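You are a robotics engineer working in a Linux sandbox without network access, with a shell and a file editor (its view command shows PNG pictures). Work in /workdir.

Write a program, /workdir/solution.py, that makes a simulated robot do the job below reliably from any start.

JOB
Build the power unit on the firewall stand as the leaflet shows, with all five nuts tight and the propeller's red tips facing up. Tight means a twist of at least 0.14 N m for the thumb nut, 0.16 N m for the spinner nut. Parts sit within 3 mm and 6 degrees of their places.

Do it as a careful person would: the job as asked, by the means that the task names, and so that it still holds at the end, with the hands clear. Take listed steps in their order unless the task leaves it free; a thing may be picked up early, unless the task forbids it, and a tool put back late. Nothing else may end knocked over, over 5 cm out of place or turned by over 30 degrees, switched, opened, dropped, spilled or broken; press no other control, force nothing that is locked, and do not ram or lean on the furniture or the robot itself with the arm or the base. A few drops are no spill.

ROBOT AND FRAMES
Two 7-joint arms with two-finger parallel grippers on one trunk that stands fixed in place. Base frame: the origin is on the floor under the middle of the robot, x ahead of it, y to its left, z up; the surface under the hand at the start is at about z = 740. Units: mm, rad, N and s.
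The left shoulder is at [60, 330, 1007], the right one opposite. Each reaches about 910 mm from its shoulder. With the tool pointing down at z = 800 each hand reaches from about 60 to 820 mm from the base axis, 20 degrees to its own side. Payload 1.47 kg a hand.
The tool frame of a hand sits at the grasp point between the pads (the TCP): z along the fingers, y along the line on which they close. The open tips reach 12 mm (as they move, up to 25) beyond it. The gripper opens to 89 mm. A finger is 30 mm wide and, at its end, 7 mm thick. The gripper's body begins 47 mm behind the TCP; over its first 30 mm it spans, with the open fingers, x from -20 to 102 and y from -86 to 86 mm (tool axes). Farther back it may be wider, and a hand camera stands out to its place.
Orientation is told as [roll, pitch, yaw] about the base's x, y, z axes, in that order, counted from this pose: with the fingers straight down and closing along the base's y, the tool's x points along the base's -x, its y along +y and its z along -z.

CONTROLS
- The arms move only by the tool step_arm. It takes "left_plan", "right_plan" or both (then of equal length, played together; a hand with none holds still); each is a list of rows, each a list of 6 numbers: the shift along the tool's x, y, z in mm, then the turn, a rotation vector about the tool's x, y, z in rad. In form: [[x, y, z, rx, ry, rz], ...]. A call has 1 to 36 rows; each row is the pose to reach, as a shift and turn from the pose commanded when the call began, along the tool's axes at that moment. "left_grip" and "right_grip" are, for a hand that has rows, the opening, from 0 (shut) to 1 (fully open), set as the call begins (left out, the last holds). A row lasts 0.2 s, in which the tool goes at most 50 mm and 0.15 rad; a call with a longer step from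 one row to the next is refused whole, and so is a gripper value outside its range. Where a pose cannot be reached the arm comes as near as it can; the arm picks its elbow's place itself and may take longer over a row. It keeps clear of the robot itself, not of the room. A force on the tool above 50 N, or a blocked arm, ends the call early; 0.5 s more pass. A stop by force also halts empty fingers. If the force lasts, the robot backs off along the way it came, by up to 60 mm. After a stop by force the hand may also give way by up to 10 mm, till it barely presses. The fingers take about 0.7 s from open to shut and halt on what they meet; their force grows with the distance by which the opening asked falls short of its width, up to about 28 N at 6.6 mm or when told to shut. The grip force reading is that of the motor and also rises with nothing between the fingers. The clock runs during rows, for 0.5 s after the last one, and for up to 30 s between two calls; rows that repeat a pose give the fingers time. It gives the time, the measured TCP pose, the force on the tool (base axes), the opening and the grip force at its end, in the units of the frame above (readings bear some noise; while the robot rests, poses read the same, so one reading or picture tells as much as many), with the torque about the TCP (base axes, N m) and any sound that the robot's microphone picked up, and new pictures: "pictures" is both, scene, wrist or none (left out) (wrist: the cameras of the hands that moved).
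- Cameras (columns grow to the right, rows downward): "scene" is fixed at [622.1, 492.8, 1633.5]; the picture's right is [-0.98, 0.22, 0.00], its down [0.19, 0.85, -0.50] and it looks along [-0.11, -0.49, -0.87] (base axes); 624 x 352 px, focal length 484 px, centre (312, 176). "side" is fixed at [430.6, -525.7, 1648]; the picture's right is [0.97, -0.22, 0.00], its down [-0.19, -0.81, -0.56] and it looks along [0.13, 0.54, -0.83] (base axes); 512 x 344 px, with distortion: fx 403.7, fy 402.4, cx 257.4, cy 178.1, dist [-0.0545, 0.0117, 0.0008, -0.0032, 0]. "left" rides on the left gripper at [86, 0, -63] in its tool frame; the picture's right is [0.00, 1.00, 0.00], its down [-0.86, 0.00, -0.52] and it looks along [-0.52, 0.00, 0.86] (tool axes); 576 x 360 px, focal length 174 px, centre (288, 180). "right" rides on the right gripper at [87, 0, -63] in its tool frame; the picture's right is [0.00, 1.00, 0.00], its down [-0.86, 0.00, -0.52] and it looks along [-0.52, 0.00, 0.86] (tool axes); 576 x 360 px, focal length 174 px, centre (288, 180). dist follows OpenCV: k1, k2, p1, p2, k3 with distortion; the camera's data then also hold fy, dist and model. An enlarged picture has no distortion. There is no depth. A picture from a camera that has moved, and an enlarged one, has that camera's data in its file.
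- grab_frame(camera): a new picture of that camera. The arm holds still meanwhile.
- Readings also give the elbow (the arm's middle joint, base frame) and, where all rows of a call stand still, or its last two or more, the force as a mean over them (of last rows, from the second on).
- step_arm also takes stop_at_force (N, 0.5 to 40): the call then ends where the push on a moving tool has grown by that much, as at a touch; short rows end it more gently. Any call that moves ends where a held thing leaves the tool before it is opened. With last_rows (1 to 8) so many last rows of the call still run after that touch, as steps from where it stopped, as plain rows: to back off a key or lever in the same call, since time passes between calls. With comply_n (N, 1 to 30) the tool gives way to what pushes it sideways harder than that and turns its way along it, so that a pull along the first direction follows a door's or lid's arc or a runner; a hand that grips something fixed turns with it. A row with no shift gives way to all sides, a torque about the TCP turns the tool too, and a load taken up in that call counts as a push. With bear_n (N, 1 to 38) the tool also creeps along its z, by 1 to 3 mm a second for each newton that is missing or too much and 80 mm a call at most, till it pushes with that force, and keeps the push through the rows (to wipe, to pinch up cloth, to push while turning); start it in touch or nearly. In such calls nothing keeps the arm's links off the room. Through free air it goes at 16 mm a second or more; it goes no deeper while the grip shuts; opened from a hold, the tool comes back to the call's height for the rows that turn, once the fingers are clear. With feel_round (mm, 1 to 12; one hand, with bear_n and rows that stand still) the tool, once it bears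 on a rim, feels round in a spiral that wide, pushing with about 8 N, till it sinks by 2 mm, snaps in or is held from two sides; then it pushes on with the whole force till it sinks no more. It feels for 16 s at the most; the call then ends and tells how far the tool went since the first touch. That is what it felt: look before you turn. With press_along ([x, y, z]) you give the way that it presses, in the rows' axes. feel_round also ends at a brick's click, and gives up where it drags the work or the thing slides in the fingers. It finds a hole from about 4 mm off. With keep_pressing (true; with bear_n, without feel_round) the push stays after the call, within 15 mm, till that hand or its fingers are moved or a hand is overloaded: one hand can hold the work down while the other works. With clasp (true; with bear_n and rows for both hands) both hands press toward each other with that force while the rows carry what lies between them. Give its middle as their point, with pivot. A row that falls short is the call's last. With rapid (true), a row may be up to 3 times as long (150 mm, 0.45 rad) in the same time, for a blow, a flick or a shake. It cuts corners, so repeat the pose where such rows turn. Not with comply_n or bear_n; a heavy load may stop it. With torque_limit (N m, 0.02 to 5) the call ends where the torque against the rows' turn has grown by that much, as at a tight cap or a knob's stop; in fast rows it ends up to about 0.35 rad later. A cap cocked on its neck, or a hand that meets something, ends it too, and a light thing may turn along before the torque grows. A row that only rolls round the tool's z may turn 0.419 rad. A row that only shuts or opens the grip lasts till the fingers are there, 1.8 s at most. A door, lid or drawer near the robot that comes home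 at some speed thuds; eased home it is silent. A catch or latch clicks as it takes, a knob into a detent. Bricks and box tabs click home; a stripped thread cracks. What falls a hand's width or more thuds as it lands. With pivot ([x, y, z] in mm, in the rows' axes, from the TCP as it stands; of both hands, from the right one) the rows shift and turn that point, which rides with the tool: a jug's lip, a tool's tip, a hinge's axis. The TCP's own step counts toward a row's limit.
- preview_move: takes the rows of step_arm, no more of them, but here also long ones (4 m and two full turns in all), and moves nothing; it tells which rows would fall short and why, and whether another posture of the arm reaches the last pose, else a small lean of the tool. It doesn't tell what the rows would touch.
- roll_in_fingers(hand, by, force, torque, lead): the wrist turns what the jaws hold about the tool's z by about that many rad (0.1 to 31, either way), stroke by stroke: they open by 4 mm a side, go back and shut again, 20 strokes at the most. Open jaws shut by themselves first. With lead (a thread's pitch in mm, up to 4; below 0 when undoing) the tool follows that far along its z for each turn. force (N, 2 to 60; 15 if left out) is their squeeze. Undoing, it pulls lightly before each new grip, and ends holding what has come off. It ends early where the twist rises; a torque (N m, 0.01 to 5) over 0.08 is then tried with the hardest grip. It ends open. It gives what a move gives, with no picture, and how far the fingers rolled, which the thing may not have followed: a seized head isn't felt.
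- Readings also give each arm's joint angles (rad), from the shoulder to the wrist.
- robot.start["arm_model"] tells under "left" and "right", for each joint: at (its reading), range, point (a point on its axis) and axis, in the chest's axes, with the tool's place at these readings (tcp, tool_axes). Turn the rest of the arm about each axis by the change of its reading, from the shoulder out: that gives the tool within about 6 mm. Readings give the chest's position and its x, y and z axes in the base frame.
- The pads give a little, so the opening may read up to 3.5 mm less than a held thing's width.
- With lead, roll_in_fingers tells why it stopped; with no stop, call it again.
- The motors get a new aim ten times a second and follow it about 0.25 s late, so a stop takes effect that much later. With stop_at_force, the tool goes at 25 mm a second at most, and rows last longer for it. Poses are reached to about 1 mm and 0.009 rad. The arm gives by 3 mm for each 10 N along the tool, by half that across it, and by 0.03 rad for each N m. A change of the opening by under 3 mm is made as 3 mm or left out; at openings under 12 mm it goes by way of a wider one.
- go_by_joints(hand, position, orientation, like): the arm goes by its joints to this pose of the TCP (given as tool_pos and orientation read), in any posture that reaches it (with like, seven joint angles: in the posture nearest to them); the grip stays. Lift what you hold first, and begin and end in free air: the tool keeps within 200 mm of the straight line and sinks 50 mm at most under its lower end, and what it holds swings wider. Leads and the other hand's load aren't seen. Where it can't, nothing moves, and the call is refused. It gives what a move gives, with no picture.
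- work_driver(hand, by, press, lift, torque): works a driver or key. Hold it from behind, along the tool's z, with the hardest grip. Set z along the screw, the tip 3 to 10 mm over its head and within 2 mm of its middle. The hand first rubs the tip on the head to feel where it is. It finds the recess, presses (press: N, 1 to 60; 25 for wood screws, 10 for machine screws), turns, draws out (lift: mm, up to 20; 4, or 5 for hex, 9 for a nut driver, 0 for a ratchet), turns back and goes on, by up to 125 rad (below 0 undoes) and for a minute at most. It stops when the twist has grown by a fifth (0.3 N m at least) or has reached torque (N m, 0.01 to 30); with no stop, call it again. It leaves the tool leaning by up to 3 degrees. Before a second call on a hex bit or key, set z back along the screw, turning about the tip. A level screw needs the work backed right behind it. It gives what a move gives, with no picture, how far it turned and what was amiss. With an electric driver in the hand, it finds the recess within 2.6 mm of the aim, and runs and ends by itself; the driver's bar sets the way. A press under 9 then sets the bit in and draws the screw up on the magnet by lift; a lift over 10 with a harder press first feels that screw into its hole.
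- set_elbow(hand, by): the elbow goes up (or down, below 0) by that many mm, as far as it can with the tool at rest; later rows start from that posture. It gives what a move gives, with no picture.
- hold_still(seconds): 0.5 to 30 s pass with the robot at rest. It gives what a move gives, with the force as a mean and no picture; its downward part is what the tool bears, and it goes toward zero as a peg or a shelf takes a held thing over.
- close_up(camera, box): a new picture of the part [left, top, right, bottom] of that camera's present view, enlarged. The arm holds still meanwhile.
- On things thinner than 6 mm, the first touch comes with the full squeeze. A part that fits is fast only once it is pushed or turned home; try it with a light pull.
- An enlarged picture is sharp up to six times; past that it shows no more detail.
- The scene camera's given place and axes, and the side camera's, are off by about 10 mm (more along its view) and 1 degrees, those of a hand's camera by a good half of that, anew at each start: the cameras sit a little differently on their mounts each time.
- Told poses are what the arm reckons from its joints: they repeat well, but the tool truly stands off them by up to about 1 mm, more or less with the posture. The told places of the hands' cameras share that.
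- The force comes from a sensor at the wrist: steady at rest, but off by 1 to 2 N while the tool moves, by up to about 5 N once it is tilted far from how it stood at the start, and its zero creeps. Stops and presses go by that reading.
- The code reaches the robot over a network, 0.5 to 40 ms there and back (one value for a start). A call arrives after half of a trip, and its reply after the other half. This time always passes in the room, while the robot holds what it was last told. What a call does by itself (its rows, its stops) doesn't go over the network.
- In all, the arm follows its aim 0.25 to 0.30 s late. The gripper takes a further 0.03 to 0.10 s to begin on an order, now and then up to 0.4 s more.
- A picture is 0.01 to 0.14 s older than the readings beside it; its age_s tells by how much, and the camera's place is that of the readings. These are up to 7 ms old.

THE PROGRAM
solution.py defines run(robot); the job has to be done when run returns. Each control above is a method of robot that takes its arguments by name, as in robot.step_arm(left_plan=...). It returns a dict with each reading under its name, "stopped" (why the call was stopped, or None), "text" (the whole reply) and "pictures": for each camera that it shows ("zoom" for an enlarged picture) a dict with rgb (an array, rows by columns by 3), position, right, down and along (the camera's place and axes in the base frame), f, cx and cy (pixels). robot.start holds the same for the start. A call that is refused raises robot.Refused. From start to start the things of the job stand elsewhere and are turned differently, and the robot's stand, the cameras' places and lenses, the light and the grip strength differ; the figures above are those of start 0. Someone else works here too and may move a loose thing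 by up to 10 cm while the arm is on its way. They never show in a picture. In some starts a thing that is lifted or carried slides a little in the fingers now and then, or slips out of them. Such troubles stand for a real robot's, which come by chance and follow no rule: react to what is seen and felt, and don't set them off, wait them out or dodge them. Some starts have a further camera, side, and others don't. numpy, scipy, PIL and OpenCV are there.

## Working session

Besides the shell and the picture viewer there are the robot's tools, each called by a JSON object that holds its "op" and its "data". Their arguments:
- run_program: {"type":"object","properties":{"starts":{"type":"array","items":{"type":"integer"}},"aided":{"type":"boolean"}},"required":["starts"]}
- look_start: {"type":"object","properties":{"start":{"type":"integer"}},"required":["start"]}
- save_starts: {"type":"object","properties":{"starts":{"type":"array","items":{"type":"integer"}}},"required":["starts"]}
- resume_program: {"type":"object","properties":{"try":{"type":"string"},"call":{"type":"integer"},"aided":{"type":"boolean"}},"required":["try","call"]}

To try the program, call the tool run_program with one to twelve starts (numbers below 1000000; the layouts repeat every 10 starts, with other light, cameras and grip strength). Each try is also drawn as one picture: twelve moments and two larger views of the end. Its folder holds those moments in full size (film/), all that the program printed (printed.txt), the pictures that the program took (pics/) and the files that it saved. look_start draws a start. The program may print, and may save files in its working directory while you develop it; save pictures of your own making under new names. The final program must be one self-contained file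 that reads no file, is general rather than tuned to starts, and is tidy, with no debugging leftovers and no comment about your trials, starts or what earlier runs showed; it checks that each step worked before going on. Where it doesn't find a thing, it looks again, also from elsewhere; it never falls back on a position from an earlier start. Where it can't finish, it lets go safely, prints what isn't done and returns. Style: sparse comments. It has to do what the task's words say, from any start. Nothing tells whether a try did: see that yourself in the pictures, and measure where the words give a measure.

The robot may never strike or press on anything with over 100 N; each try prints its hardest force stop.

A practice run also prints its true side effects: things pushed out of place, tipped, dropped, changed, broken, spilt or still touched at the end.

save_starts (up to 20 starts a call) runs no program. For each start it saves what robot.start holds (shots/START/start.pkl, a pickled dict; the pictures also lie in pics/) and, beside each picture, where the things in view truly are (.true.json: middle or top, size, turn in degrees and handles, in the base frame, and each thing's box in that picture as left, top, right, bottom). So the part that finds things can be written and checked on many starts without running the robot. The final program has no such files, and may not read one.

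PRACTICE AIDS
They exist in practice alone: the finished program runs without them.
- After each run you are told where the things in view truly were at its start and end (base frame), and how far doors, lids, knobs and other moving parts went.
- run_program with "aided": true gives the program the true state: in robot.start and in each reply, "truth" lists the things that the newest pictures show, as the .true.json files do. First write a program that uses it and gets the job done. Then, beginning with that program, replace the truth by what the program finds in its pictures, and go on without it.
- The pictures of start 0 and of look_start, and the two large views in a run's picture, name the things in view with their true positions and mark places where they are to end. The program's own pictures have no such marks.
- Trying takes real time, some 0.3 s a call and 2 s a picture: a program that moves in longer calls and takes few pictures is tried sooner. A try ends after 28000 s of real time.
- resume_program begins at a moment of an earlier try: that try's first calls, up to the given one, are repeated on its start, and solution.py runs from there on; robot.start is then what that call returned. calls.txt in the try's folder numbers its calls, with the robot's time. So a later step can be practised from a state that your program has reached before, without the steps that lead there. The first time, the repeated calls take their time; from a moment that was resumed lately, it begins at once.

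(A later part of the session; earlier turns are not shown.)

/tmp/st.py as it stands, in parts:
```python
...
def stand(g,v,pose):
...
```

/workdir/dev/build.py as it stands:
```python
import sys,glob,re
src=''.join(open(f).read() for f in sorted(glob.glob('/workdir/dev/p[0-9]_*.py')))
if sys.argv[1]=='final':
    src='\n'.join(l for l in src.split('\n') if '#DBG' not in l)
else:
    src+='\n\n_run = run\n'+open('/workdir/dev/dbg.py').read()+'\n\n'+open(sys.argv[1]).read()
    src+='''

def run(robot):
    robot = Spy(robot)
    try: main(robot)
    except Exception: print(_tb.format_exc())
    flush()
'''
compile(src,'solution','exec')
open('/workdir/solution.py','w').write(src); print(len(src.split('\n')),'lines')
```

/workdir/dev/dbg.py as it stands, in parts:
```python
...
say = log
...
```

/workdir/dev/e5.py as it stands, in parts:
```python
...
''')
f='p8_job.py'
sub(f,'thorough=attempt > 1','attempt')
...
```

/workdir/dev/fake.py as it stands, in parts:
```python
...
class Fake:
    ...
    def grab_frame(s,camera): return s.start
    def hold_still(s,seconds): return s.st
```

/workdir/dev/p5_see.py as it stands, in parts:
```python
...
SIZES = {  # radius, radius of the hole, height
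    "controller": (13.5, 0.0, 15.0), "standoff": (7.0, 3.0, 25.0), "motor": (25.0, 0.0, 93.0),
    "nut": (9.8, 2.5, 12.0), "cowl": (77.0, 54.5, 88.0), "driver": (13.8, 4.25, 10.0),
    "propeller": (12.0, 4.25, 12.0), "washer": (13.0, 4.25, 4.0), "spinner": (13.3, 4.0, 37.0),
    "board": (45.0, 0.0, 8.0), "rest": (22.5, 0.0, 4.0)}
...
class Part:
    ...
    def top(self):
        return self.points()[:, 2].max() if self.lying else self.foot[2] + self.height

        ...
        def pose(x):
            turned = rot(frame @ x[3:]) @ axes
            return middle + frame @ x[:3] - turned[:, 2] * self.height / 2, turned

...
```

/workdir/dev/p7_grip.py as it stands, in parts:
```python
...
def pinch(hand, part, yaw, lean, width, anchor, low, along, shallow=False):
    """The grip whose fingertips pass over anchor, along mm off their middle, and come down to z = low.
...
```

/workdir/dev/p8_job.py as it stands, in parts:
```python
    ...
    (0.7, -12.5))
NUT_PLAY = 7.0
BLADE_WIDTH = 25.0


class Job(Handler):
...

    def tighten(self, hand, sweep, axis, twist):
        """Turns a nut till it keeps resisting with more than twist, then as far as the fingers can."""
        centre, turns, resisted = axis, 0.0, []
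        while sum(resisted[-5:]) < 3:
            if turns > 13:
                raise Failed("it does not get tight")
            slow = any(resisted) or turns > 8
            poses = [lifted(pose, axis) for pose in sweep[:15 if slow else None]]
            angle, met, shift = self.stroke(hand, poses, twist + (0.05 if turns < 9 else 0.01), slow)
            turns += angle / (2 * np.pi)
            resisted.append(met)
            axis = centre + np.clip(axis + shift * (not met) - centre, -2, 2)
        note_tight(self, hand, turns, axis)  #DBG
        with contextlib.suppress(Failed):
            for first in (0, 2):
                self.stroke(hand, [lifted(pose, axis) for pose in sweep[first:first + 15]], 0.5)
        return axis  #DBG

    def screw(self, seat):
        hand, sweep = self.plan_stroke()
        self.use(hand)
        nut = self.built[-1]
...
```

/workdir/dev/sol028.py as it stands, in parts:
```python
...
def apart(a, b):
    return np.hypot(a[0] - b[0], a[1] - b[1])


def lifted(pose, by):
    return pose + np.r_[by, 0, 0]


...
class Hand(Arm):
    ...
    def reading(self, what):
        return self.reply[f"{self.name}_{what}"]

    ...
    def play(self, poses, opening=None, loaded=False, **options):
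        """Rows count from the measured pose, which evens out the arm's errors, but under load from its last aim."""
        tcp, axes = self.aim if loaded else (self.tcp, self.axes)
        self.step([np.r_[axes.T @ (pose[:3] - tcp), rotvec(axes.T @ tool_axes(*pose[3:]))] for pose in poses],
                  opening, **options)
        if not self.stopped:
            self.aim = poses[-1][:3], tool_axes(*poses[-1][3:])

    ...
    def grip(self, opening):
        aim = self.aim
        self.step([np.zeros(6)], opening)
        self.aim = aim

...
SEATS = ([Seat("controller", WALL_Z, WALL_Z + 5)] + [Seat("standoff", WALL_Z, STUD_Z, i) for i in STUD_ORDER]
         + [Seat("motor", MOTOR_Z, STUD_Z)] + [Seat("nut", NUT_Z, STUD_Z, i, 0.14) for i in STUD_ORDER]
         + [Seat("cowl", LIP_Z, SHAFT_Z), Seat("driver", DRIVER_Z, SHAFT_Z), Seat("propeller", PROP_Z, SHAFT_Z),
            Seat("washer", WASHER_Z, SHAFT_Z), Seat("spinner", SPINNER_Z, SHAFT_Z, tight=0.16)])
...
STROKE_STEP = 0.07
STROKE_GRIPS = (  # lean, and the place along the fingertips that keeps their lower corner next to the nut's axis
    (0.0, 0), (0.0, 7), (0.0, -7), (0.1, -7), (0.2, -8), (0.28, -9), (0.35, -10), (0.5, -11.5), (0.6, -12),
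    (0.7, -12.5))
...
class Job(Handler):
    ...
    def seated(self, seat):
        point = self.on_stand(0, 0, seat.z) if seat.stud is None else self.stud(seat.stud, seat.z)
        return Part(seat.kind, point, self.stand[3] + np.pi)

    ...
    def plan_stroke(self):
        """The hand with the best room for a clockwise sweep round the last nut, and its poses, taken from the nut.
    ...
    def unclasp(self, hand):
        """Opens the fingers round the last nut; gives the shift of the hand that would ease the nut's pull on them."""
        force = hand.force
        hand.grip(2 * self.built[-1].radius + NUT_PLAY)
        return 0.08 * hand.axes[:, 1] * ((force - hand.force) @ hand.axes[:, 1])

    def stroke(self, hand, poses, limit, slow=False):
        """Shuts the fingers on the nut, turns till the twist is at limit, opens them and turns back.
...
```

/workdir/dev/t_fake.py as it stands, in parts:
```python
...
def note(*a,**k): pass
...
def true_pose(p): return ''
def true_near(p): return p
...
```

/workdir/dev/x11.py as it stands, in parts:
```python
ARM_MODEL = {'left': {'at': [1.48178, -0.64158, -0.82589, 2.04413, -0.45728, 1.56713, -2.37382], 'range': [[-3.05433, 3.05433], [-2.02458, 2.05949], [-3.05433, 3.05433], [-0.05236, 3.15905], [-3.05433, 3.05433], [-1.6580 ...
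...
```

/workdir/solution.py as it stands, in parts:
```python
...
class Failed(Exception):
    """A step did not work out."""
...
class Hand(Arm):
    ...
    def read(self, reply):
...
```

```bash
cd /workdir/dev; cat t_114b.py | head -40; sed -n 1,30p p6_cell.py; grep -n "def pinch" -A22 p7_grip.py; grep -n "def use" -A14 p6_cell.py; grep -n "^class Part" -A32 p4_world.py p5_see.py p3_stand.py | head -60
{ grep '^ARM_MODEL' x11.py; cat <<'EOF'
def main(robot):
    first = dict(robot.start)
    pictures = {h: robot.grab_frame(camera=h)["pictures"][h] for h in ("left", "right")}
    robot.start = dict(robot.hold_still(seconds=0.5), arm_model=ARM_MODEL, pictures=pictures)
    job = Job(robot)
    job.stand = np.array([740., 0, 0, 0])
    for hand in job.hands: hand.stand = job.stand.copy()
    job.built = [job.seated(seat) for seat in SEATS[:8]]; job.done = 7
    nut = job.built[-1]
    hand = min(job.hands, key=lambda h: apart(h.tcp, nut.foot))
    say("at", hand.name, hand.pose, hand.opening, hand.joints, hand.force)
    h, sweep = job.plan_stroke()
    say("plan", h.name, lifted(sweep[0], nut.foot), job.why)
    count = len(sweep)
    lean, along = min(STROKE_GRIPS, key=lambda g: abs(g[0] - hand.pose[4]))
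    sweep = [lifted(pinch(hand, nut, hand.pose[3] - i * STROKE_STEP, lean, 2 * nut.radius, nut.foot, nut.foot[2] + 1.6, along)[0].start, -nut.foot) for i in range(min(count, 15))]
    foot = hand.tcp - sweep[0][:3]
    say("foot", foot, len(sweep))
    def look():
        note("nut", hand.look(nut.middle, 70)); q = true_near(nut); say("true", true_pose(nut), None if q is None else q.true_tilt)
    look()
    hand.grip(0.0); say("shut", hand.opening, hand.force, hand.reading("ft_torque"))
    axis = centre = foot + job.unclasp(hand)
    for i in range(8):
        poses = [lifted(p, axis) for p in sweep]
        try: angle, met, shift = job.stroke(hand, poses, 0.19, i in (2, 3))
        except Failed as e: say("failed", e); break
        axis = centre + np.clip(axis + shift * (not met) - centre, -2, 2)
        look()
    poses = [lifted(p, axis) for p in sweep]
    for shut in (True, False):
        hand.play(poses[:1] * 2, loaded=True)
        if shut: hand.grip(0.0)
        for p in poses:
            hand.play([p] * 2, loaded=True); say("fine", shut, hand.pose, hand.opening, hand.force, hand.reading("ft_torque"), hand.stopped)
        look(); robot.grab_frame(camera="scene")
        job.unclasp(hand); hand.play(poses[::-2] + poses[:1] * 2, loaded=True)
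EOF
} > x12.py; python3 build.py x12.py
```

```text
from off import *
from t_int import show
import time
def pic(run,n):
    f=glob.glob(f'../runs/{run}/pics/{n:03d}_*.png')[0]
    j=json.load(open(f[:-4]+'.json')); j['rgb']=cv2.imread(f)[...,::-1]; return j
def gains(run,h):
    j=json.load(open(f'../runs/{run}/pics/000_{h}.json')); j['rgb']=cv2.imread(f'../runs/{run}/pics/000_{h}.png')[...,::-1]; return View(j,np.zeros(6)).gains
def pano(run,first):
    T=[pic(run,n) for n in range(first,first+4)]
    return dict(T[0],rgb=np.vstack([np.hstack([T[0]['rgb'],T[1]['rgb']]),np.hstack([T[2]['rgb'],T[3]['rgb']])]))
def calib(run,ns,h,guess):
    V=[View(pic(run,n),np.zeros(6),gains(run,h)) for n in ns]
    P=[spot_stand(v,np.array(guess),40) for v in V]
    return calibrate([v for v,p in zip(V,P) if p is not None],[p for p in P if p is not None])
if __name__=='__main__':
    run='025_start114'
    C={'left':calib(run,(7,10,14,17,21,24),'left',[690,-50,796]),'right':calib(run,(31,34,38,41,45,48),'right',[690,-50,796])}
    print(C); pickle.dump(C,open('c114.pkl','wb'))
    for firsts in ((52,59,65,74,81,87),(109,115,121,130,137,143),(109,115,121,130,137,143,150,156,162,169,177,184,190,196)):
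        L=Job.__new__(Job); L.stand=C['right'][1]; L.built=[]; V=[]
        for f in firsts:
            p=pano(run,f); h='left' if p['position'][1]>L.stand[1] else 'right'
            v=View(p,C[h][0],gains(run,h)); v.eye=v.eye+L.stand[:3]-C[h][1][:3]; V.append(v)
        t=time.time(); L.interpret(V,L.wanted()); print(len(L.parts),show(L),time.time()-t)
        print('   ',' '.join(f'{s*100:.0f}({p.middle[0]:.0f},{p.middle[1]:.0f},y{np.degrees(p.yaw):.0f},t{np.degrees(p.tilt):.0f},{p.axes[2,0]:.0f})' for s,p in sorted(L.candidates('controller',V),key=lambda g:-g[0])[:16]))


# ---------------------------------------------------------------- the work place

DOME = np.array([np.cos(e) * heading(a) - np.sin(e) * UP for e in (0, 0.6, 1.2) for a in np.arange(10) * 0.628])
FITTINGS = [  # boxes in the stand's frame: x, y, half sizes and top
    (0, 0, 85, 85, PLATE_Z), (0, 21.75, 17.5, 9.75, WALL_Z + 5), (0, -21.75, 17.5, 9.75, WALL_Z + 5),
    (-175, -410, 18, 77, 802), (-80, -410, 22, 48, 788), (-180, -540, 60, 65, 790), (40, -413, 47, 23, 748),
    (40, -420, 6, 52, 770), (40, -427, 6, 45, 800), (40, -434, 6, 38, 852),
    (165, 205, 15, 8, 800), (165, -205, 15, 8, 800)]


class Cell:
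    """The hands, what stands around them and the ways between it."""

    def __init__(self, robot):
        self.robot = robot
        self.hands = [Hand(robot, "right"), Hand(robot, "left")]
        self.stand = None
        self.parts, self.holders, self.built = [], [], []

    def other(self, hand):
        return self.hands[hand is self.hands[0]]

    def on_stand(self, x, y, z):
        return at_height(self.stand[:3] + rot_z(self.stand[3]) @ [x, y, 0], z)

    def from_stand(self, points):
        return (points - self.stand[:3]) @ rot_z(self.stand[3])

66:def pinch(hand, part, yaw, lean, width, anchor, low, along, shallow=False):
67-    """The grip whose fingertips pass over anchor, along mm off their middle, and come down to z = low.
68-
69-    A shallow grip only just overlaps the part, and the fingers open less for it.
70-    """
71-    z = low + 15 * abs(np.sin(lean)) + along * np.sin(lean)
72-    if shallow:
73-        z = max(z, part.top - OVERLAPS[part.kind])
74-    tcp = at_height(anchor, z) - tool_axes(yaw, lean) @ [along, 0, tip_depth(width)]
75-    grip = Grip(hand, part, np.r_[tcp, yaw, lean], width)
76-    grip.loose -= 4 * shallow
77-    return [grip] if z < part.top - min(3.4, part.height / 2.1) else []
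78-
79-
80-def carrying_grips(hand, part, lean, cramped=False):
81-    """The grips with one lean; the cramped ones are many more, and less sure."""
82-    alongs = (-13, -9, -4, 0, 4, 9, 13) if cramped else [-min(30 * lean, CORNER_REACH.get(part.kind, 0))]
83-    if part.kind == "washer" and lean > 0 and not cramped:
84-        alongs = [-12]
85-    grips = []
86-    if part.kind == "cowl":
87-        for yaw in ALL_YAWS if lean > 0.3 else ():
88-            tcp = part.foot + 87 * UP - tool_axes(yaw, lean)[:, 2] * (tip_depth(COWL_WIDTH) - 12 - 20 * lean)
126:    def use(self, hand):
127-        """Clears the other hand away, and shifts all places to where this one reckons the stand to be."""
128-        self.park(self.other(hand))
129-        if hand.stand is not None:
130-            for thing in self.parts + self.holders + self.built:
131-                thing.foot = thing.foot + hand.stand[:3] - self.stand[:3]
132-            self.stand = hand.stand
133-
134-    def vantage(self, hand, point, height, turn=0.0, lean=0.3):
135-        """A pose whose camera looks down on point, or comes as near to that as the arm can."""
136-        solids = self.solids()
137-        inward = heading(bearing(hand.shoulder - point))
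138-        for back in range(0, 320, 15):
139-            eye = point + height * UP + back * inward
140-            yaw = hand.outward(eye) + turn
p5_see.py:67:class Part:
p5_see.py-68-    """foot is the middle of its underside; the third of its axes points to its top."""
p5_see.py-69-
p5_see.py-70-    def __init__(self, kind, foot, yaw=0.0, tilt=0.0):
p5_see.py-71-        self.kind, self.foot, self.axes = kind, np.array(foot, float), rot_z(yaw) @ rot_y(tilt)
p5_see.py-72-        self.radius, self.hole, self.height = SIZES[kind]
p5_see.py-73-
p5_see.py-74-    @property
p5_see.py-75-    def yaw(self):
p5_see.py-76-        return bearing(self.axes[:, 1]) - np.pi / 2
p5_see.py-77-
p5_see.py-78-    @property
p5_see.py-79-    def tilt(self):
p5_see.py-80-        return np.arccos(np.clip(self.axes[2, 2], -1, 1))
p5_see.py-81-
p5_see.py-82-    @property
p5_see.py-83-    def lying(self):
p5_see.py-84-        return self.tilt > 0.8
p5_see.py-85-
p5_see.py-86-    @property
p5_see.py-87-    def upside_down(self):
p5_see.py-88-        return self.tilt > 2.2
p5_see.py-89-
p5_see.py-90-    @property
p5_see.py-91-    def width(self):
p5_see.py-92-        """Between the fingers. An upside-down controller leans on its fins, and is gripped a little askew."""
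p5_see.py-93-        return 54.0 + 4 * self.upside_down if self.kind == "controller" else 2 * self.radius
p5_see.py-94-
p5_see.py-95-    @property
p5_see.py-96-    def unusual(self):
p5_see.py-97-        """Whether it rests in a way that takes more to believe."""
p5_see.py-98-        if self.kind == "propeller":
p5_see.py-99-            return abs(self.foot[2] - ON_REST) > 10
2040 lines
```

{"op": "resume_program", "data": {"try": "028_start126", "call": 392, "aided": true}}

```text
start 126: the program ran to its end; ended at 735 s after 75 calls; force stops 0; side effects: none; picture: runs/029_start126/film.png
truly, at the start (base frame, mm): speed controller middle [574.0, 212.0, 747.0], turned 58.0 degrees; standoff middle [485.0, 68.0, 752.0], turned 161.0 degrees; standoff middle [428.0, 97.0, 752.0], turned 58.0 degrees; standoff middle [627.0, -212.0, 752.0], turned 78.0 degrees; standoff middle [654.0, 119.0, 752.0], turned -26.0 degrees; outrunner motor middle [794.0, -151.0, 786.0], turned 4.0 degrees; round cowl middle [734.0, 241.0, 784.0], turned 107.0 degrees; propeller driver middle [519.0, -158.0, 745.0], turned -7.0 degrees; wooden propeller middle [661.0, -285.0, 768.0], turned -92.0 degrees; propeller washer middle [551.0, -96.0, 758.0], turned -90.0 degrees; thumb nut middle [556.0, -49.0, 754.0], turned 36.0 degrees; thumb nut middle [494.0, -37.0, 746.0], turned 2.0 degrees; thumb nut middle [431.0, 33.0, 746.0], turned -154.0 degrees; thumb nut middle [424.0, -106.0, 746.0], turned -99.0 degrees; spinner nut middle [694.0, -191.0, 752.0], turned 19.0 degrees; peg board middle [575.0, 0.0, 749.0], turned -90.0 degrees
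truly, at the end (base frame, mm): speed controller middle [740.0, 0.0, 803.0], turned -89.0 degrees; standoff middle [697.0, 43.0, 808.0], turned -178.0 degrees; standoff middle [698.0, -43.0, 808.0], turned 31.0 degrees; standoff middle [783.0, -43.0, 808.0], turned 44.0 degrees; standoff middle [783.0, 42.0, 808.0], turned -66.0 degrees; outrunner motor middle [741.0, 0.0, 867.0], turned 0.0 degrees; round cowl middle [734.0, 241.0, 784.0], turned 107.0 degrees; propeller driver middle [519.0, -158.0, 745.0], turned -7.0 degrees; wooden propeller middle [661.0, -285.0, 768.0], turned -92.0 degrees; propeller washer middle [551.0, -96.0, 758.0], turned -90.0 degrees; thumb nut middle [782.0, 42.0, 830.0], turned 10.0 degrees; thumb nut middle [782.0, -42.0, 834.0], turned 6.0 degrees; thumb nut middle [431.0, 33.0, 746.0], turned -154.0 degrees; thumb nut middle [424.0, -106.0, 746.0], turned -99.0 degrees; spinner nut middle [694.0, -191.0, 752.0], turned 19.0 degrees; power unit leaflet middle [959.0, -10.0, 950.0], turned -90.0 degrees
```

```bash
cd /workdir/runs/029_start126; cat printed.txt | head; cut -c1-210 log.txt; ls pics | tail -20; cp /workdir/dev/sol028.py /workdir/solution.py
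```

```text
[3 650s] at right [782.6  -48.8  854.5   -1.78   0.7 ] 26.7 [ 0.21  1.08  0.01  0.88  0.76  0.99 -1.5 ] [-0.8 -0.1 -0.1]
[3 650s] plan right [781.5  -48.9  854.38  -1.71   0.7 ] (0.7, -12.5, 13, np.float64(3.8506832511683635))
[3 650s] foot [783.99 -42.41 824.12] 13
[4 650s] true [782. -42. 835.] y75 0
[5 652s] shut 20.0 [-4.1 -0.4  0.8] [0.02, -0.02, -0.03]
[8 656s]   st 0.84 0.19 [-0.42  0.74  0.  ] 0.0 [-0.29 -0.41 -0.1 ] -0.27 
[10 658s] true [782. -42. 835.] y22 0
[12 661s]   st 0.84 0.19 [-0.52  0.92 -0.  ] -0.4 [ 0.15 -0.17  0.1 ] -0.26 
[14 663s] true [782. -42. 834.] y-32 0
[16 668s]   st 0.6 0.19 [-0.43  0.45 -0.  ] -1.3 [-1.51 -0.43 -0.3 ] -0.1 stopped in row 11 (right hand): the torque grew by the amount asked; t
[18 670s] true [782. -42. 834.] y-69 0
[20 675s]   st 0.56 0.19 [-1.57  1.53  0.01] -0.4 [-0.12  0.51 -0.5 ] -0.04 stopped in row 11 (right hand): the torque grew by the amount asked; t
[22 677s] true [782. -42. 834.] y-106 0
[24 680s]   st 0.84 0.19 [-0.54  0.93  0.  ] 0.4 [-0.41  0.06  0.2 ] -0.19 stopped in row 8 (right hand): the torque grew by the amount asked; th
[26 682s] true [782. -42. 834.] y-156 0
[28 686s]   st 0.76 0.19 [-0.43  0.65  0.  ] 0.0 [-0.65  0.15  0.  ] -0.09 stopped in row 7 (right hand): the torque grew by the amount asked; th
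[30 688s] true [782. -42. 834.] y-202 0
[32 692s]   st 0.84 0.19 [-0.57  1.    0.  ] -0.4 [-0.31  0.06  0.2 ] -0.12 stopped in row 8 (right hand): the torque grew by the amount asked; th
[34 694s] true [782. -42. 834.] y-253 0
[36 698s]   st 0.84 0.19 [-0.12  0.21 -0.  ] -1.3 [-0.21  0.56 -0.1 ] -0.11 stopped in row 8 (right hand): the torque grew by the amount asked; th
[38 700s] true [782. -42. 834.] y53 0
[41 703s] fine True [781.4  -48.3  854.7   -1.78   0.7 ] 18.8 [-3.4 -0.1  0.3] [-0.05, 0.06, -0.04] None
[42 704s] fine True [780.6  -48.4  854.5   -1.85   0.7 ] 18.3 [-3.6 -0.4  0.3] [0.01, 0.01, -0.01] None
[43 705s] fine True [780.2  -48.3  854.4   -1.92   0.7 ] 18.3 [-4.4 -0.9  0.3] [0.07, -0.07, 0.04] None
[44 706s] fine True [780.1  -48.1  854.6   -1.99   0.7 ] 18.3 [-3.9 -0.1  0.4] [0.04, -0.03, 0.03] None
[45 707s] fine True [779.7  -47.9  854.6   -2.07   0.7 ] 18.3 [-3.3 -0.7  0.2] [0.06, 0.02, 0.1] None
[46 708s] fine True [779.3  -47.9  854.6   -2.13   0.7 ] 18.3 [-3.4 -0.2 -0.1] [0.11, 0.02, 0.12] None
[47 709s] fine True [778.9 -47.7 854.6  -2.2   0.7] 18.3 [-3.3 -0.6  0.3] [0.12, 0.04, 0.13] None
[48 710s] fine True [778.6  -47.   854.5   -2.28   0.7 ] 18.3 [-2.8 -0.3  0. ] [0.06, 0.11, 0.17] None
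[49 711s] fine True [778.3  -46.7  854.4   -2.34   0.7 ] 18.3 [-2.6 -0.4  0.2] [0.07, 0.09, 0.17] None
[50 712s] fine True [777.8  -46.4  854.5   -2.41   0.7 ] 18.3 [-2.5 -0.7  0.1] [0.15, 0.1, 0.2] None
[51 713s] fine True [777.5  -46.1  854.5   -2.49   0.7 ] 18.3 [ 0.3 -0.2 -0.1] [0.11, 0.11, 0.21] None
[52 714s] fine True [777.3  -45.8  854.4   -2.55   0.7 ] 18.3 [ 0.3 -0.5  0.2] [0.11, 0.1, 0.19] None
[53 715s] fine True [777.1  -45.4  854.4   -2.63   0.7 ] 18.3 [ 1.  -1.2  0.2] [0.13, 0.15, 0.24] None
[54 715s] true [782. -42. 834.] y6 0
[59 720s] fine False [781.7  -47.9  854.4   -1.79   0.7 ] 26.7 [-0.9 -0.3  0.2] [0.0, -0.09, -0.05] None
[60 721s] fine False [781.6  -49.   854.4   -1.85   0.7 ] 26.7 [-0.7 -0.5  0. ] [0.02, -0.09, -0.02] None
[61 722s] fine False [781.2  -48.6  854.8   -1.92   0.7 ] 26.7 [-0.7 -0.6  0.2] [0.03, -0.08, 0.0] None
[62 723s] fine False [780.3 -48.3 854.2  -2.    0.7] 26.7 [-0.3 -0.8  0. ] [0.07, -0.04, 0.04] None
[63 724s] fine False [780.1  -48.1  854.5   -2.06   0.7 ] 26.7 [-0.2 -0.9  0.2] [0.06, 0.0, 0.06] None
[64 725s] fine False [779.2  -47.7  854.9   -2.14   0.7 ] 26.7 [ 0.  -0.9  0. ] [0.07, 0.0, 0.09] None
[65 726s] fine False [778.6 -47.2 854.6  -2.2   0.7] 26.7 [ 0.1 -0.9  0. ] [0.07, 0.02, 0.12] None
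[66 727s] fine False [778.5  -47.3  855.    -2.27   0.7 ] 26.7 [ 0.3 -0.9  0.1] [0.06, 0.05, 0.12] None
[67 728s] fine False [778.6  -46.6  854.6   -2.35   0.7 ] 26.7 [ 0.3 -1.2  0. ] [0.11, 0.03, 0.15] None
[68 729s] fine False [778.2  -46.8  855.    -2.41   0.7 ] 26.7 [ 0.6 -1.5 -0.1] [0.15, 0.05, 0.2] None
[69 730s] fine False [777.7  -46.1  854.7   -2.48   0.7 ] 26.7 [ 0.9 -1.3  0. ] [0.12, 0.11, 0.21] None
[70 731s] fine False [777.3  -45.8  854.3   -2.56   0.7 ] 26.7 [ 1.2 -1.3  0. ] [0.14, 0.14, 0.23] None
[71 732s] fine False [777.5  -45.2  855.    -2.62   0.7 ] 26.7 [ 0.8 -1.3 -0.1] [0.15, 0.07, 0.19] None
[72 732s] true [782. -42. 834.] y6 0
[75 735s] real 1186.0
455_zoom.json
455_zoom.png
459_zoom.json
459_zoom.png
463_zoom.json
463_zoom.png
468_zoom.json
468_zoom.png
472_zoom.json
472_zoom.png
476_zoom.json
476_zoom.png
492_zoom.json
492_zoom.png
493_scene.json
493_scene.png
510_zoom.json
510_zoom.png
511_scene.json
511_scene.png
```

```bash
cd /workdir/dev; python3 - <<'EOF'
s=open('p8_job.py').read()
old=s[s.index('    def tighten(self'):s.index('        note_tight(self')]
new='''    def tighten(self, hand, sweep, axis, twist):
        """Turns a nut till it keeps resisting with more than twist, then as far as the fingers can.

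        The sensor's zero shifts along a leaning sweep, so a stop before the nut can be down raises the limit instead.
        """
        nut, centre, turns, drift, resisted = self.built[-1], axis, 0.0, 0.0, []
        while sum(resisted[-5:]) < 3:
            if turns > 13:
                raise Failed("it does not get tight")
            slow = any(resisted) or turns > 8
            poses = [lifted(pose, axis) for pose in sweep[:15 if slow else None]]
            angle, met, shift = self.stroke(hand, poses, twist + (0.05 + drift if turns < 9 else 0.01), slow)
            turns += angle / (2 * np.pi)
            nut.turns += angle / (2 * np.pi)
            if met and nut.turns < THREAD_TURNS:
                met, drift = False, drift + 0.05
                if drift > 0.4:
                    raise Failed("it binds on its thread")
            resisted.append(met)
            axis = centre + np.clip(axis + shift * (not met) - centre, -2, 2)
'''
s=s.replace(old,new).replace('NUT_PLAY = 7.0\n','NUT_PLAY = 7.0\nTHREAD_TURNS = 5.0\n')
open('p8_job.py','w').write(s)
s=open('p5_see.py').read()
a='        self.radius, self.hole, self.height = SIZES[kind]\n'
assert s.count(a)==1
s=s.replace(a,a+'        self.turns = 0.0\n').replace('"""foot is the middle of its underside; the third of its axes points to its top."""','"""foot is the middle of its underside; the third of its axes points to its top; turns is how far it is screwed."""')
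open('p5_see.py','w').write(s)
x=open('x12.py').read()
x=x[:x.index('    for i in range(8):')].replace('    look()\n    hand.grip','    hand.grip')+'''    global probe, note_tight
    def note_tight(job, hand, turns, axis): say("tight after", turns); look()
    axis = job.tighten(hand, sweep, axis, 0.14)
    look()
    poses = [lifted(p, axis) for p in sweep]
    hand.grip(0.0)
    for p in poses[:8]:
        hand.play([p] * 2, loaded=True); say("fine", hand.pose[3], hand.opening, hand.reading("ft_torque"), hand.stopped)
    job.unclasp(hand); look()
'''
x=x.replace("    global probe, note_tight\n","").replace("def main(robot):\n","def main(robot):\n    global note_tight\n")
open('x13.py','w').write(x)
EOF
grep -n "\.turns\|turns\b" p[1-7]_*.py | head; grep -B12 "tight after \(5.34\|2.28\|13.4\)" ../runs/*/log.txt | grep -v "  st " | cut -c1-170 | tail -20; python3 build.py final; awk 'length>120' ../solution.py; cp ../solution.py sol030.py; python3 build.py x13.py
```

```text
p2_hand.py:96:        """Plays rows. The first is split if it turns far, as after a swing that ended halfway."""
p3_stand.py:28:    turns = np.outer(np.linspace(-1, 1, 31), [0, 0, 0, 0.8])
p3_stand.py:31:        for half, step, changes in ((24, 2.4, lifts), (4, 1.0, turns), (4, 1.0, lifts / 3)):
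p5_see.py:68:    """foot is the middle of its underside; the third of its axes points to its top; turns is how far it is screwed."""
p5_see.py:73:        self.turns = 0.0
p5_see.py:215:    def seek(self, view, within, turns, pivot=None, steps=4):
p5_see.py:219:        for turn in turns:
p5_see.py:248:        turns = self.lying or self.kind in SYMMETRY and self.kind != "propeller"
p5_see.py:251:            self.seek(view, within, np.linspace(-reach, reach, 7) if turns else [0.0], steps=steps)
p5_see.py:253:        share = self.fit(view, [1, 1, 0, 0, 0, 0.05 * turns])
../runs/011_start40/log.txt-[462 818s]   tw [0.06 0.05 0.06 0.07 0.07 0.07 0.07] [732.  42. 833.] y-87
../runs/011_start40/log.txt-[489 844s]   tw [ 0.03  0.04  0.03  0.04  0.04  0.   -0.  ] [732.  42. 833.] y-103
../runs/011_start40/log.txt-[519 876s]   tw [0.07 0.08 0.04 0.01 0.07 0.07 0.1 ] [732.  42. 833.] y-101
../runs/011_start40/log.txt-[546 902s]   tw [0.1  0.16 0.1  0.14 0.18 0.15 0.17] [732.  42. 833.] y-128
../runs/011_start40/log.txt-[573 930s]   tw [0.26 0.31 0.28 0.31 0.32 0.31 0.34] [732.  42. 833.] y-132
../runs/011_start40/log.txt:[573 930s] tight after 13.4 ERR [ 0.1 -1.3 -3. ] t0
--
../runs/011_start45/log.txt-[628 1096s]   tw [0.15 0.12 0.11 0.12 0.06 0.05 0.03] [732.  -7. 830.] y-45
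../runs/011_start45/log.txt-[655 1121s]   tw [0.18 0.16 0.13 0.09 0.08 0.05 0.01] [732.  -7. 830.] y-48
../runs/011_start45/log.txt-[682 1147s]   tw [0.07 0.12 0.1  0.08 0.05 0.19 0.2 ] [732.  -7. 830.] y-69
../runs/011_start45/log.txt:[682 1147s] tight after 2.28 ERR [1.8 0.7 0. ] t0
--
../runs/011_start46/log.txt-[1680 2399s]   tw [ 0.01  0.01  0.01  0.03 -0.02 -0.03 -0.03] [741.    0.  920.5] y-70
../runs/011_start46/log.txt-[1710 2434s]   tw [ 0.01  0.02  0.01 -0.03 -0.01 -0.02 -0.03] [741.    0.  920.5] y-202
../runs/011_start46/log.txt-[1740 2468s]   tw [-0.    0.    0.02 -0.02 -0.04 -0.07 -0.07] [741.    0.  919.5] y42
../runs/011_start46/log.txt-[1770 2503s]   tw [ 0.03  0.03 -0.01 -0.02 -0.01 -0.02 -0.  ] [741.    0.  919.5] y-119
../runs/011_start46/log.txt-[1800 2537s]   tw [-0.07  0.09  0.13  0.15  0.18  0.24  0.19] [741.    0.  918.5] y-234
../runs/011_start46/log.txt-[1827 2562s]   tw [ 0.18  0.05 -0.05 -0.06 -0.08 -0.13  0.08] [741.    0.  918.5] y-234
../runs/011_start46/log.txt-[1854 2588s]   tw [ 0.2   0.    0.03 -0.14 -0.17 -0.04  0.24] [741.    0.  918.5] y-233
../runs/011_start46/log.txt:[1854 2588s] tight after 5.34 ERR [-0.9 -0.2  0. ] t0
1882 lines
2044 lines
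```

{"op": "resume_program", "data": {"try": "028_start126", "call": 392, "aided": true}}

```text
start 126: the program ran to its end; ended at 964 s after 174 calls; force stops 0; side effects: none; picture: runs/030_start126/film.png
truly, at the start (base frame, mm): speed controller middle [574.0, 212.0, 747.0], turned 58.0 degrees; standoff middle [485.0, 68.0, 752.0], turned 161.0 degrees; standoff middle [428.0, 97.0, 752.0], turned 58.0 degrees; standoff middle [627.0, -212.0, 752.0], turned 78.0 degrees; standoff middle [654.0, 119.0, 752.0], turned -26.0 degrees; outrunner motor middle [794.0, -151.0, 786.0], turned 4.0 degrees; round cowl middle [734.0, 241.0, 784.0], turned 107.0 degrees; propeller driver middle [519.0, -158.0, 745.0], turned -7.0 degrees; wooden propeller middle [661.0, -285.0, 768.0], turned -92.0 degrees; propeller washer middle [551.0, -96.0, 758.0], turned -90.0 degrees; thumb nut middle [556.0, -49.0, 754.0], turned 36.0 degrees; thumb nut middle [494.0, -37.0, 746.0], turned 2.0 degrees; thumb nut middle [431.0, 33.0, 746.0], turned -154.0 degrees; thumb nut middle [424.0, -106.0, 746.0], turned -99.0 degrees; spinner nut middle [694.0, -191.0, 752.0], turned 19.0 degrees; peg board middle [575.0, 0.0, 749.0], turned -90.0 degrees
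truly, at the end (base frame, mm): speed controller middle [740.0, 0.0, 803.0], turned -89.0 degrees; standoff middle [697.0, 43.0, 808.0], turned -178.0 degrees; standoff middle [698.0, -43.0, 808.0], turned 31.0 degrees; standoff middle [783.0, 42.0, 808.0], turned -66.0 degrees; outrunner motor middle [741.0, 0.0, 867.0], turned 0.0 degrees; round cowl middle [734.0, 241.0, 784.0], turned 107.0 degrees; propeller driver middle [519.0, -158.0, 745.0], turned -7.0 degrees; wooden propeller middle [661.0, -285.0, 768.0], turned -92.0 degrees; propeller washer middle [551.0, -96.0, 758.0], turned -90.0 degrees; thumb nut middle [782.0, 42.0, 830.0], turned 10.0 degrees; thumb nut middle [782.0, -42.0, 830.0], turned 58.0 degrees; thumb nut middle [431.0, 33.0, 746.0], turned -154.0 degrees; thumb nut middle [424.0, -106.0, 746.0], turned -99.0 degrees; spinner nut middle [694.0, -191.0, 752.0], turned 19.0 degrees; power unit leaflet middle [959.0, -10.0, 950.0], turned -90.0 degrees; peg board middle [575.0, 0.0, 749.0], turned -90.0 degrees
```

```bash
cp /workdir/dev/sol030.py /workdir/solution.py; cd /workdir/runs/030_start126; head -5 printed.txt; cut -c1-125 log.txt
```

```text
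[3 650s] at right [782.6  -48.8  854.5   -1.78   0.7 ] 26.7 [ 0.21  1.08  0.01  0.88  0.76  0.99 -1.5 ] [-0.8 -0.1 -0.1]
[3 650s] plan right [781.5  -48.9  854.38  -1.71   0.7 ] (0.7, -12.5, 13, np.float64(3.8506832511683635))
[3 650s] foot [783.99 -42.41 824.12] 13
[4 651s] shut 20.0 [-4.  -0.2  0.9] [-0.02, 0.01, -0.03]
[7 656s]   st 0.84 0.19 [-0.52  0.91 -0.  ] 0.0 [-0.59 -0.21  0.  ] -0.26 
[10 661s]   st 0.84 0.19 [-0.62  1.1  -0.  ] -0.4 [-0.25 -0.18  0.6 ] -0.26 
[13 667s]   st 0.84 0.19 [-0.46  0.8  -0.  ] -1.3 [-0.8   0.23  0.2 ] -0.24 stopped in row 8 (right hand): the torque grew by
[16 672s]   st 0.84 0.24 [-0.46  0.8  -0.  ] -1.3 [ 0.04 -0.33 -0.2 ] -0.24 
[19 678s]   st 0.84 0.24 [-0.73  1.29  0.  ] -0.8 [ 0.88 -0.49  0.2 ] -0.23 
[22 683s]   st 0.83 0.24 [-0.28  0.5  -0.  ] -0.8 [ 0.23 -0.4   0.  ] -0.23 
[25 689s]   st 0.84 0.24 [-0.58  1.03 -0.  ] -0.8 [ 0.26 -0.74 -0.2 ] -0.21 
[28 694s]   st 0.83 0.24 [-0.95  1.68  0.  ] -0.8 [ 0.1  -0.42  0.3 ] -0.2 
[31 701s]   st 0.84 0.24 [-0.3   0.52  0.  ] -0.8 [-0.92 -0.45 -0.1 ] -0.19 
[34 707s]   st 0.84 0.24 [-0.75  1.32  0.01] -0.8 [ 0.5 -0.3  0.6] -0.15 
[37 712s]   st 0.84 0.24 [-0.6   1.05 -0.  ] -0.8 [ 0.36 -0.4   0.3 ] -0.15 
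[40 718s]   st 0.84 0.24 [-0.39  0.69  0.  ] -1.3 [ 0.01 -0.49  0.4 ] -0.14 
[43 723s]   st 0.84 0.24 [-0.47  0.82  0.  ] -0.8 [ 0.94 -0.34  0.4 ] -0.14 
[46 729s]   st 0.84 0.24 [-0.66  1.16  0.  ] -0.8 [-0.02 -0.61  0.  ] -0.13 
[49 734s]   st 0.84 0.24 [-0.4  0.7  0. ] -0.8 [ 0.33 -0.8   0.1 ] -0.12 
[52 740s]   st 0.84 0.24 [-0.58  1.02  0.  ] -0.8 [ 0.96  0.04 -0.1 ] -0.12 
[55 746s]   st 0.84 0.24 [-0.74  1.31 -0.  ] -0.8 [ 0.91 -0.24  0.1 ] -0.12 
[58 751s]   st 0.84 0.24 [-0.13  0.23  0.  ] -0.8 [ 0.47 -0.94  0.4 ] -0.09 
[61 757s]   st 0.84 0.24 [-0.16  0.27 -0.  ] -0.8 [ 0.68  0.04 -0.1 ] -0.09 
[64 763s]   st 0.84 0.24 [-0.47  0.83  0.  ] -0.8 [-0.11 -0.88  0.2 ] -0.08 
[67 769s]   st 0.84 0.24 [ 0.09 -0.16 -0.  ] -0.8 [ 1.23 -0.45  0.9 ] -0.05 
[70 776s]   st 0.84 0.24 [-0.36  0.63 -0.  ] -0.8 [ 0.42 -0.14 -0.1 ] -0.05 
[73 782s]   st 0.84 0.24 [-0.44  0.77  0.  ] -0.8 [ 0.25 -1.09  0.6 ] -0.05 
[76 787s]   st 0.84 0.24 [-0.04  0.08 -0.  ] -1.3 [ 0.59 -0.85  0.3 ] -0.02 
[79 793s]   st 0.84 0.24 [ 0.09 -0.16  0.  ] -0.8 [ 0.29 -0.76  0.5 ] -0.01 
[82 798s]   st 0.84 0.24 [ 0.36 -0.64  0.  ] -1.3 [ 0.58 -0.24  0.4 ] -0.01 
[85 804s]   st 0.84 0.24 [ 0.22 -0.38 -0.  ] -0.8 [ 1.15 -0.49  0.6 ] 0.01 
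[88 809s]   st 0.84 0.24 [-0.39  0.67  0.  ] -1.3 [ 1.74 -0.86  0.6 ] 0.01 
[91 815s]   st 0.84 0.24 [-0.54  0.96  0.  ] -1.3 [ 0.87 -0.51  0.4 ] 0.03 
[94 822s]   st 0.84 0.24 [ 0.17 -0.3  -0.  ] -1.3 [ 1.11 -0.39 -0.1 ] 0.02 
[97 828s]   st 0.84 0.24 [ 0.36 -0.63 -0.  ] -1.3 [ 0.7  -0.37  0.5 ] 0.05 
[100 834s]   st 0.83 0.24 [-0.53  0.94 -0.  ] -1.3 [ 0.97 -0.12  0.8 ] 0.04 
[103 839s]   st 0.84 0.24 [-0.  0.  0.] -1.3 [ 1.71 -0.79  0.5 ] 0.06 
[106 845s]   st 0.84 0.24 [-0.2   0.36  0.  ] -1.3 [ 1.11 -0.59  0.9 ] 0.05 
[109 850s]   st 0.84 0.24 [ 0.11 -0.19  0.  ] -1.3 [ 1.83 -0.62  1.2 ] 0.06 
[112 856s]   st 0.84 0.24 [-0.32  0.57  0.  ] -1.3 [ 1.82 -0.4   1.  ] 0.09 
[115 863s]   st 0.84 0.24 [ 0.11 -0.2  -0.  ] -1.3 [ 1.25 -0.65  1.  ] 0.09 
[118 868s]   st 0.84 0.24 [-0.51  0.9  -0.  ] -1.3 [ 1.14 -0.93  1.  ] 0.09 
[121 874s]   st 0.84 0.24 [-0.76  1.35 -0.  ] -1.3 [ 0.88 -0.81  1.3 ] 0.11 
[124 880s]   st 0.84 0.24 [-0.42  0.74  0.  ] -1.3 [ 1.54 -0.91  0.8 ] 0.13 
[127 886s]   st 0.84 0.24 [-0.53  0.93  0.  ] -1.3 [ 1.77 -0.77  0.7 ] 0.13 
[130 891s]   st 0.84 0.24 [-0.9   1.59 -0.  ] -1.3 [ 1.31 -0.95  1.2 ] 0.13 
[133 897s]   st 0.84 0.24 [-0.11  0.2   0.  ] -1.3 [ 1.39 -1.31  1.5 ] 0.15 
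[136 902s]   st 0.84 0.24 [ 0.1  -0.18 -0.  ] -1.3 [ 1.3  -1.21  1.3 ] 0.15 
[139 909s]   st 0.84 0.24 [-0.09  0.16  0.  ] -1.3 [ 1.49 -1.09  1.6 ] 0.17 
[142 915s]   st 0.84 0.24 [ 0.06 -0.1   0.  ] -1.3 [ 1.79 -0.4   1.5 ] 0.18 
[145 921s]   st 0.84 0.24 [-0.5   0.89 -0.  ] -1.3 [ 2.49 -1.3   1.6 ] 0.19 
[148 926s]   st 0.59 0.24 [-0.29  0.29  0.  ] -1.3 [ 1.42 -0.36  1.2 ] 0.5 stopped in row 6 (right hand): the torque grew by 
[151 933s]   st 0.63 0.24 [ 0.24 -0.27  0.  ] -1.3 [ 0.83 -0.89 -0.  ] 0.46 stopped in row 12 (right hand): the torque grew b
[154 941s]   st 0.67 0.24 [-0.1   0.11 -0.  ] -1.3 [ 0.92 -1.64  0.2 ] 0.43 stopped in row 12 (right hand): the torque grew b
[155 943s] tight after 6.58
[156 943s] true [782. -42. 830.] y62 0
[158 947s]   st 0.83 0.5 [ 1.16 -2.   -0.01] -0.4 [-0.07  0.49 -0.5 ] 0.22 
[161 952s]   st 0.69 0.5 [ 0.68 -1.18 -0.  ] -0.4 [-0.67  0.59 -0.6 ] 0.23 
[163 954s] true [782. -42. 830.] y59 0
[165 956s] fine -1.78 18.8 [-0.01, -0.16, 0.04] None
[166 957s] fine -1.84 19.2 [-0.05, -0.23, 0.13] None
[167 958s] fine -1.91 19.6 [0.01, -0.18, 0.18] None
[168 959s] fine -1.98 19.6 [0.04, -0.13, 0.19] None
[169 960s] fine -2.06 20.0 [0.16, -0.13, 0.13] None
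[170 961s] fine -2.12 20.0 [0.12, -0.13, 0.21] None
[171 962s] fine -2.19 20.0 [0.25, -0.18, 0.19] None
[172 962s] fine -2.27 19.6 [0.16, -0.12, 0.11] None
[174 964s] true [782. -42. 830.] y58 0
[174 964s] real 551.69
```

{"op": "run_program", "data": {"starts": [130,131]}}

```text
start 130: the program ran to its end; ended at 1893 s after 1016 calls; force stops 0; side effects: none; picture: runs/031_start130/film.png
truly, at the start (base frame, mm): speed controller middle [534.0, 211.0, 747.0], turned 26.0 degrees; standoff middle [447.0, -150.0, 752.0], turned 146.0 degrees; standoff middle [589.0, -212.0, 752.0], turned 147.0 degrees; standoff middle [475.0, 168.0, 752.0], turned 7.0 degrees; standoff middle [431.0, -51.0, 752.0], turned -56.0 degrees; outrunner motor middle [747.0, -180.0, 786.0], turned -107.0 degrees; round cowl middle [697.0, 182.0, 784.0], turned 29.0 degrees; propeller driver middle [740.0, -323.0, 745.0], turned 77.0 degrees; wooden propeller middle [630.0, -275.0, 768.0], turned -90.0 degrees; propeller washer middle [501.0, -96.0, 758.0], turned -90.0 degrees; thumb nut middle [443.0, -110.0, 746.0], turned 97.0 degrees; thumb nut middle [549.0, 129.0, 749.0], turned 2.0 degrees; thumb nut middle [361.0, -31.0, 746.0], turned -170.0 degrees; thumb nut middle [392.0, 131.0, 746.0], turned 23.0 degrees; spinner nut middle [623.0, -164.0, 752.0], turned 12.0 degrees; peg board middle [525.0, 0.0, 749.0], turned -90.0 degrees
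truly, at the end (base frame, mm): speed controller middle [689.0, 0.0, 803.0], turned -90.0 degrees; standoff middle [648.0, -42.0, 808.0], turned 125.0 degrees; standoff middle [733.0, -42.0, 808.0], turned 158.0 degrees; standoff middle [732.0, 42.0, 808.0], turned 47.0 degrees; standoff middle [648.0, 43.0, 808.0], turned -37.0 degrees; outrunner motor middle [691.0, 0.0, 867.0], turned -90.0 degrees; round cowl middle [690.0, 1.0, 832.0], turned 9.0 degrees; propeller driver middle [690.0, 0.0, 879.0], turned 175.0 degrees; wooden propeller middle [691.0, 0.0, 890.0], turned -90.0 degrees; propeller washer middle [691.0, 0.0, 898.0], turned -88.0 degrees; thumb nut middle [732.0, 42.0, 830.0], turned -164.0 degrees; thumb nut middle [648.0, -42.0, 830.0], turned 111.0 degrees; thumb nut middle [732.0, -42.0, 830.0], turned 156.0 degrees; thumb nut middle [648.0, 42.0, 830.0], turned 54.0 degrees; spinner nut middle [691.0, 0.0, 919.0], turned -96.0 degrees; main wheel middle [515.0, -361.0, 771.0], turned -90.0 degrees
thumb nut on stud 1: it slipped out of the fingers
thumb nut on stud 2: it slipped out of the fingers
The power unit is built and all five nuts are tight.

start 131: the program ran to its end; ended at 1795 s after 944 calls; force stops 0; side effects: none; picture: runs/031_start131/film.png
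truly, at the start (base frame, mm): speed controller middle [403.0, 79.0, 747.0], turned -70.0 degrees; standoff middle [410.0, -64.0, 752.0], turned 45.0 degrees; standoff middle [791.0, -114.0, 752.0], turned 156.0 degrees; standoff middle [592.0, 100.0, 752.0], turned -55.0 degrees; standoff middle [537.0, 237.0, 752.0], turned 0.0 degrees; outrunner motor middle [746.0, -228.0, 786.0], turned -180.0 degrees; round cowl middle [708.0, 148.0, 784.0], turned -86.0 degrees; propeller driver middle [587.0, 55.0, 745.0], turned -61.0 degrees; wooden propeller middle [556.0, -340.0, 768.0], turned -85.0 degrees; propeller washer middle [497.0, -183.0, 758.0], turned -88.0 degrees; thumb nut middle [533.0, -67.0, 754.0], turned 13.0 degrees; thumb nut middle [482.0, 94.0, 746.0], turned 106.0 degrees; thumb nut middle [592.0, 139.0, 746.0], turned -118.0 degrees; thumb nut middle [363.0, -61.0, 746.0], turned -25.0 degrees; spinner nut middle [426.0, -169.0, 752.0], turned -18.0 degrees; peg board middle [518.0, -86.0, 749.0], turned -88.0 degrees
truly, at the end (base frame, mm): speed controller middle [691.0, -49.0, 803.0], turned -91.0 degrees; standoff middle [733.0, -92.0, 808.0], turned 64.0 degrees; standoff middle [648.0, -92.0, 808.0], turned 133.0 degrees; standoff middle [733.0, -7.0, 808.0], turned -65.0 degrees; standoff middle [647.0, -7.0, 808.0], turned -19.0 degrees; outrunner motor middle [690.0, -49.0, 867.0], turned -180.0 degrees; round cowl middle [689.0, -50.0, 832.0], turned -96.0 degrees; propeller driver middle [690.0, -50.0, 879.0], turned -20.0 degrees; wooden propeller middle [691.0, -50.0, 890.0], turned -90.0 degrees; propeller washer middle [690.0, -50.0, 898.0], turned -76.0 degrees; thumb nut middle [732.0, -92.0, 830.0], turned -130.0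 degrees; thumb nut middle [648.0, -8.0, 830.0], turned 71.0 degrees; thumb nut middle [732.0, -8.0, 830.0], turned -141.0 degrees; thumb nut middle [648.0, -92.0, 830.0], turned -52.0 degrees; spinner nut middle [690.0, -49.0, 919.0], turned 177.0 degrees; main wheel middle [515.0, -411.0, 771.0], turned -90.0 degrees
motor: it slipped out of the fingers
The power unit is built and all five nuts are tight.
```

```bash
cd /workdir; cmp solution.py runs/031_start131/solution.py && echo "solution.py is the build just run"; grep -c "DBG\|truth\|open(" solution.py
```

```text
solution.py is the build just run
0
```

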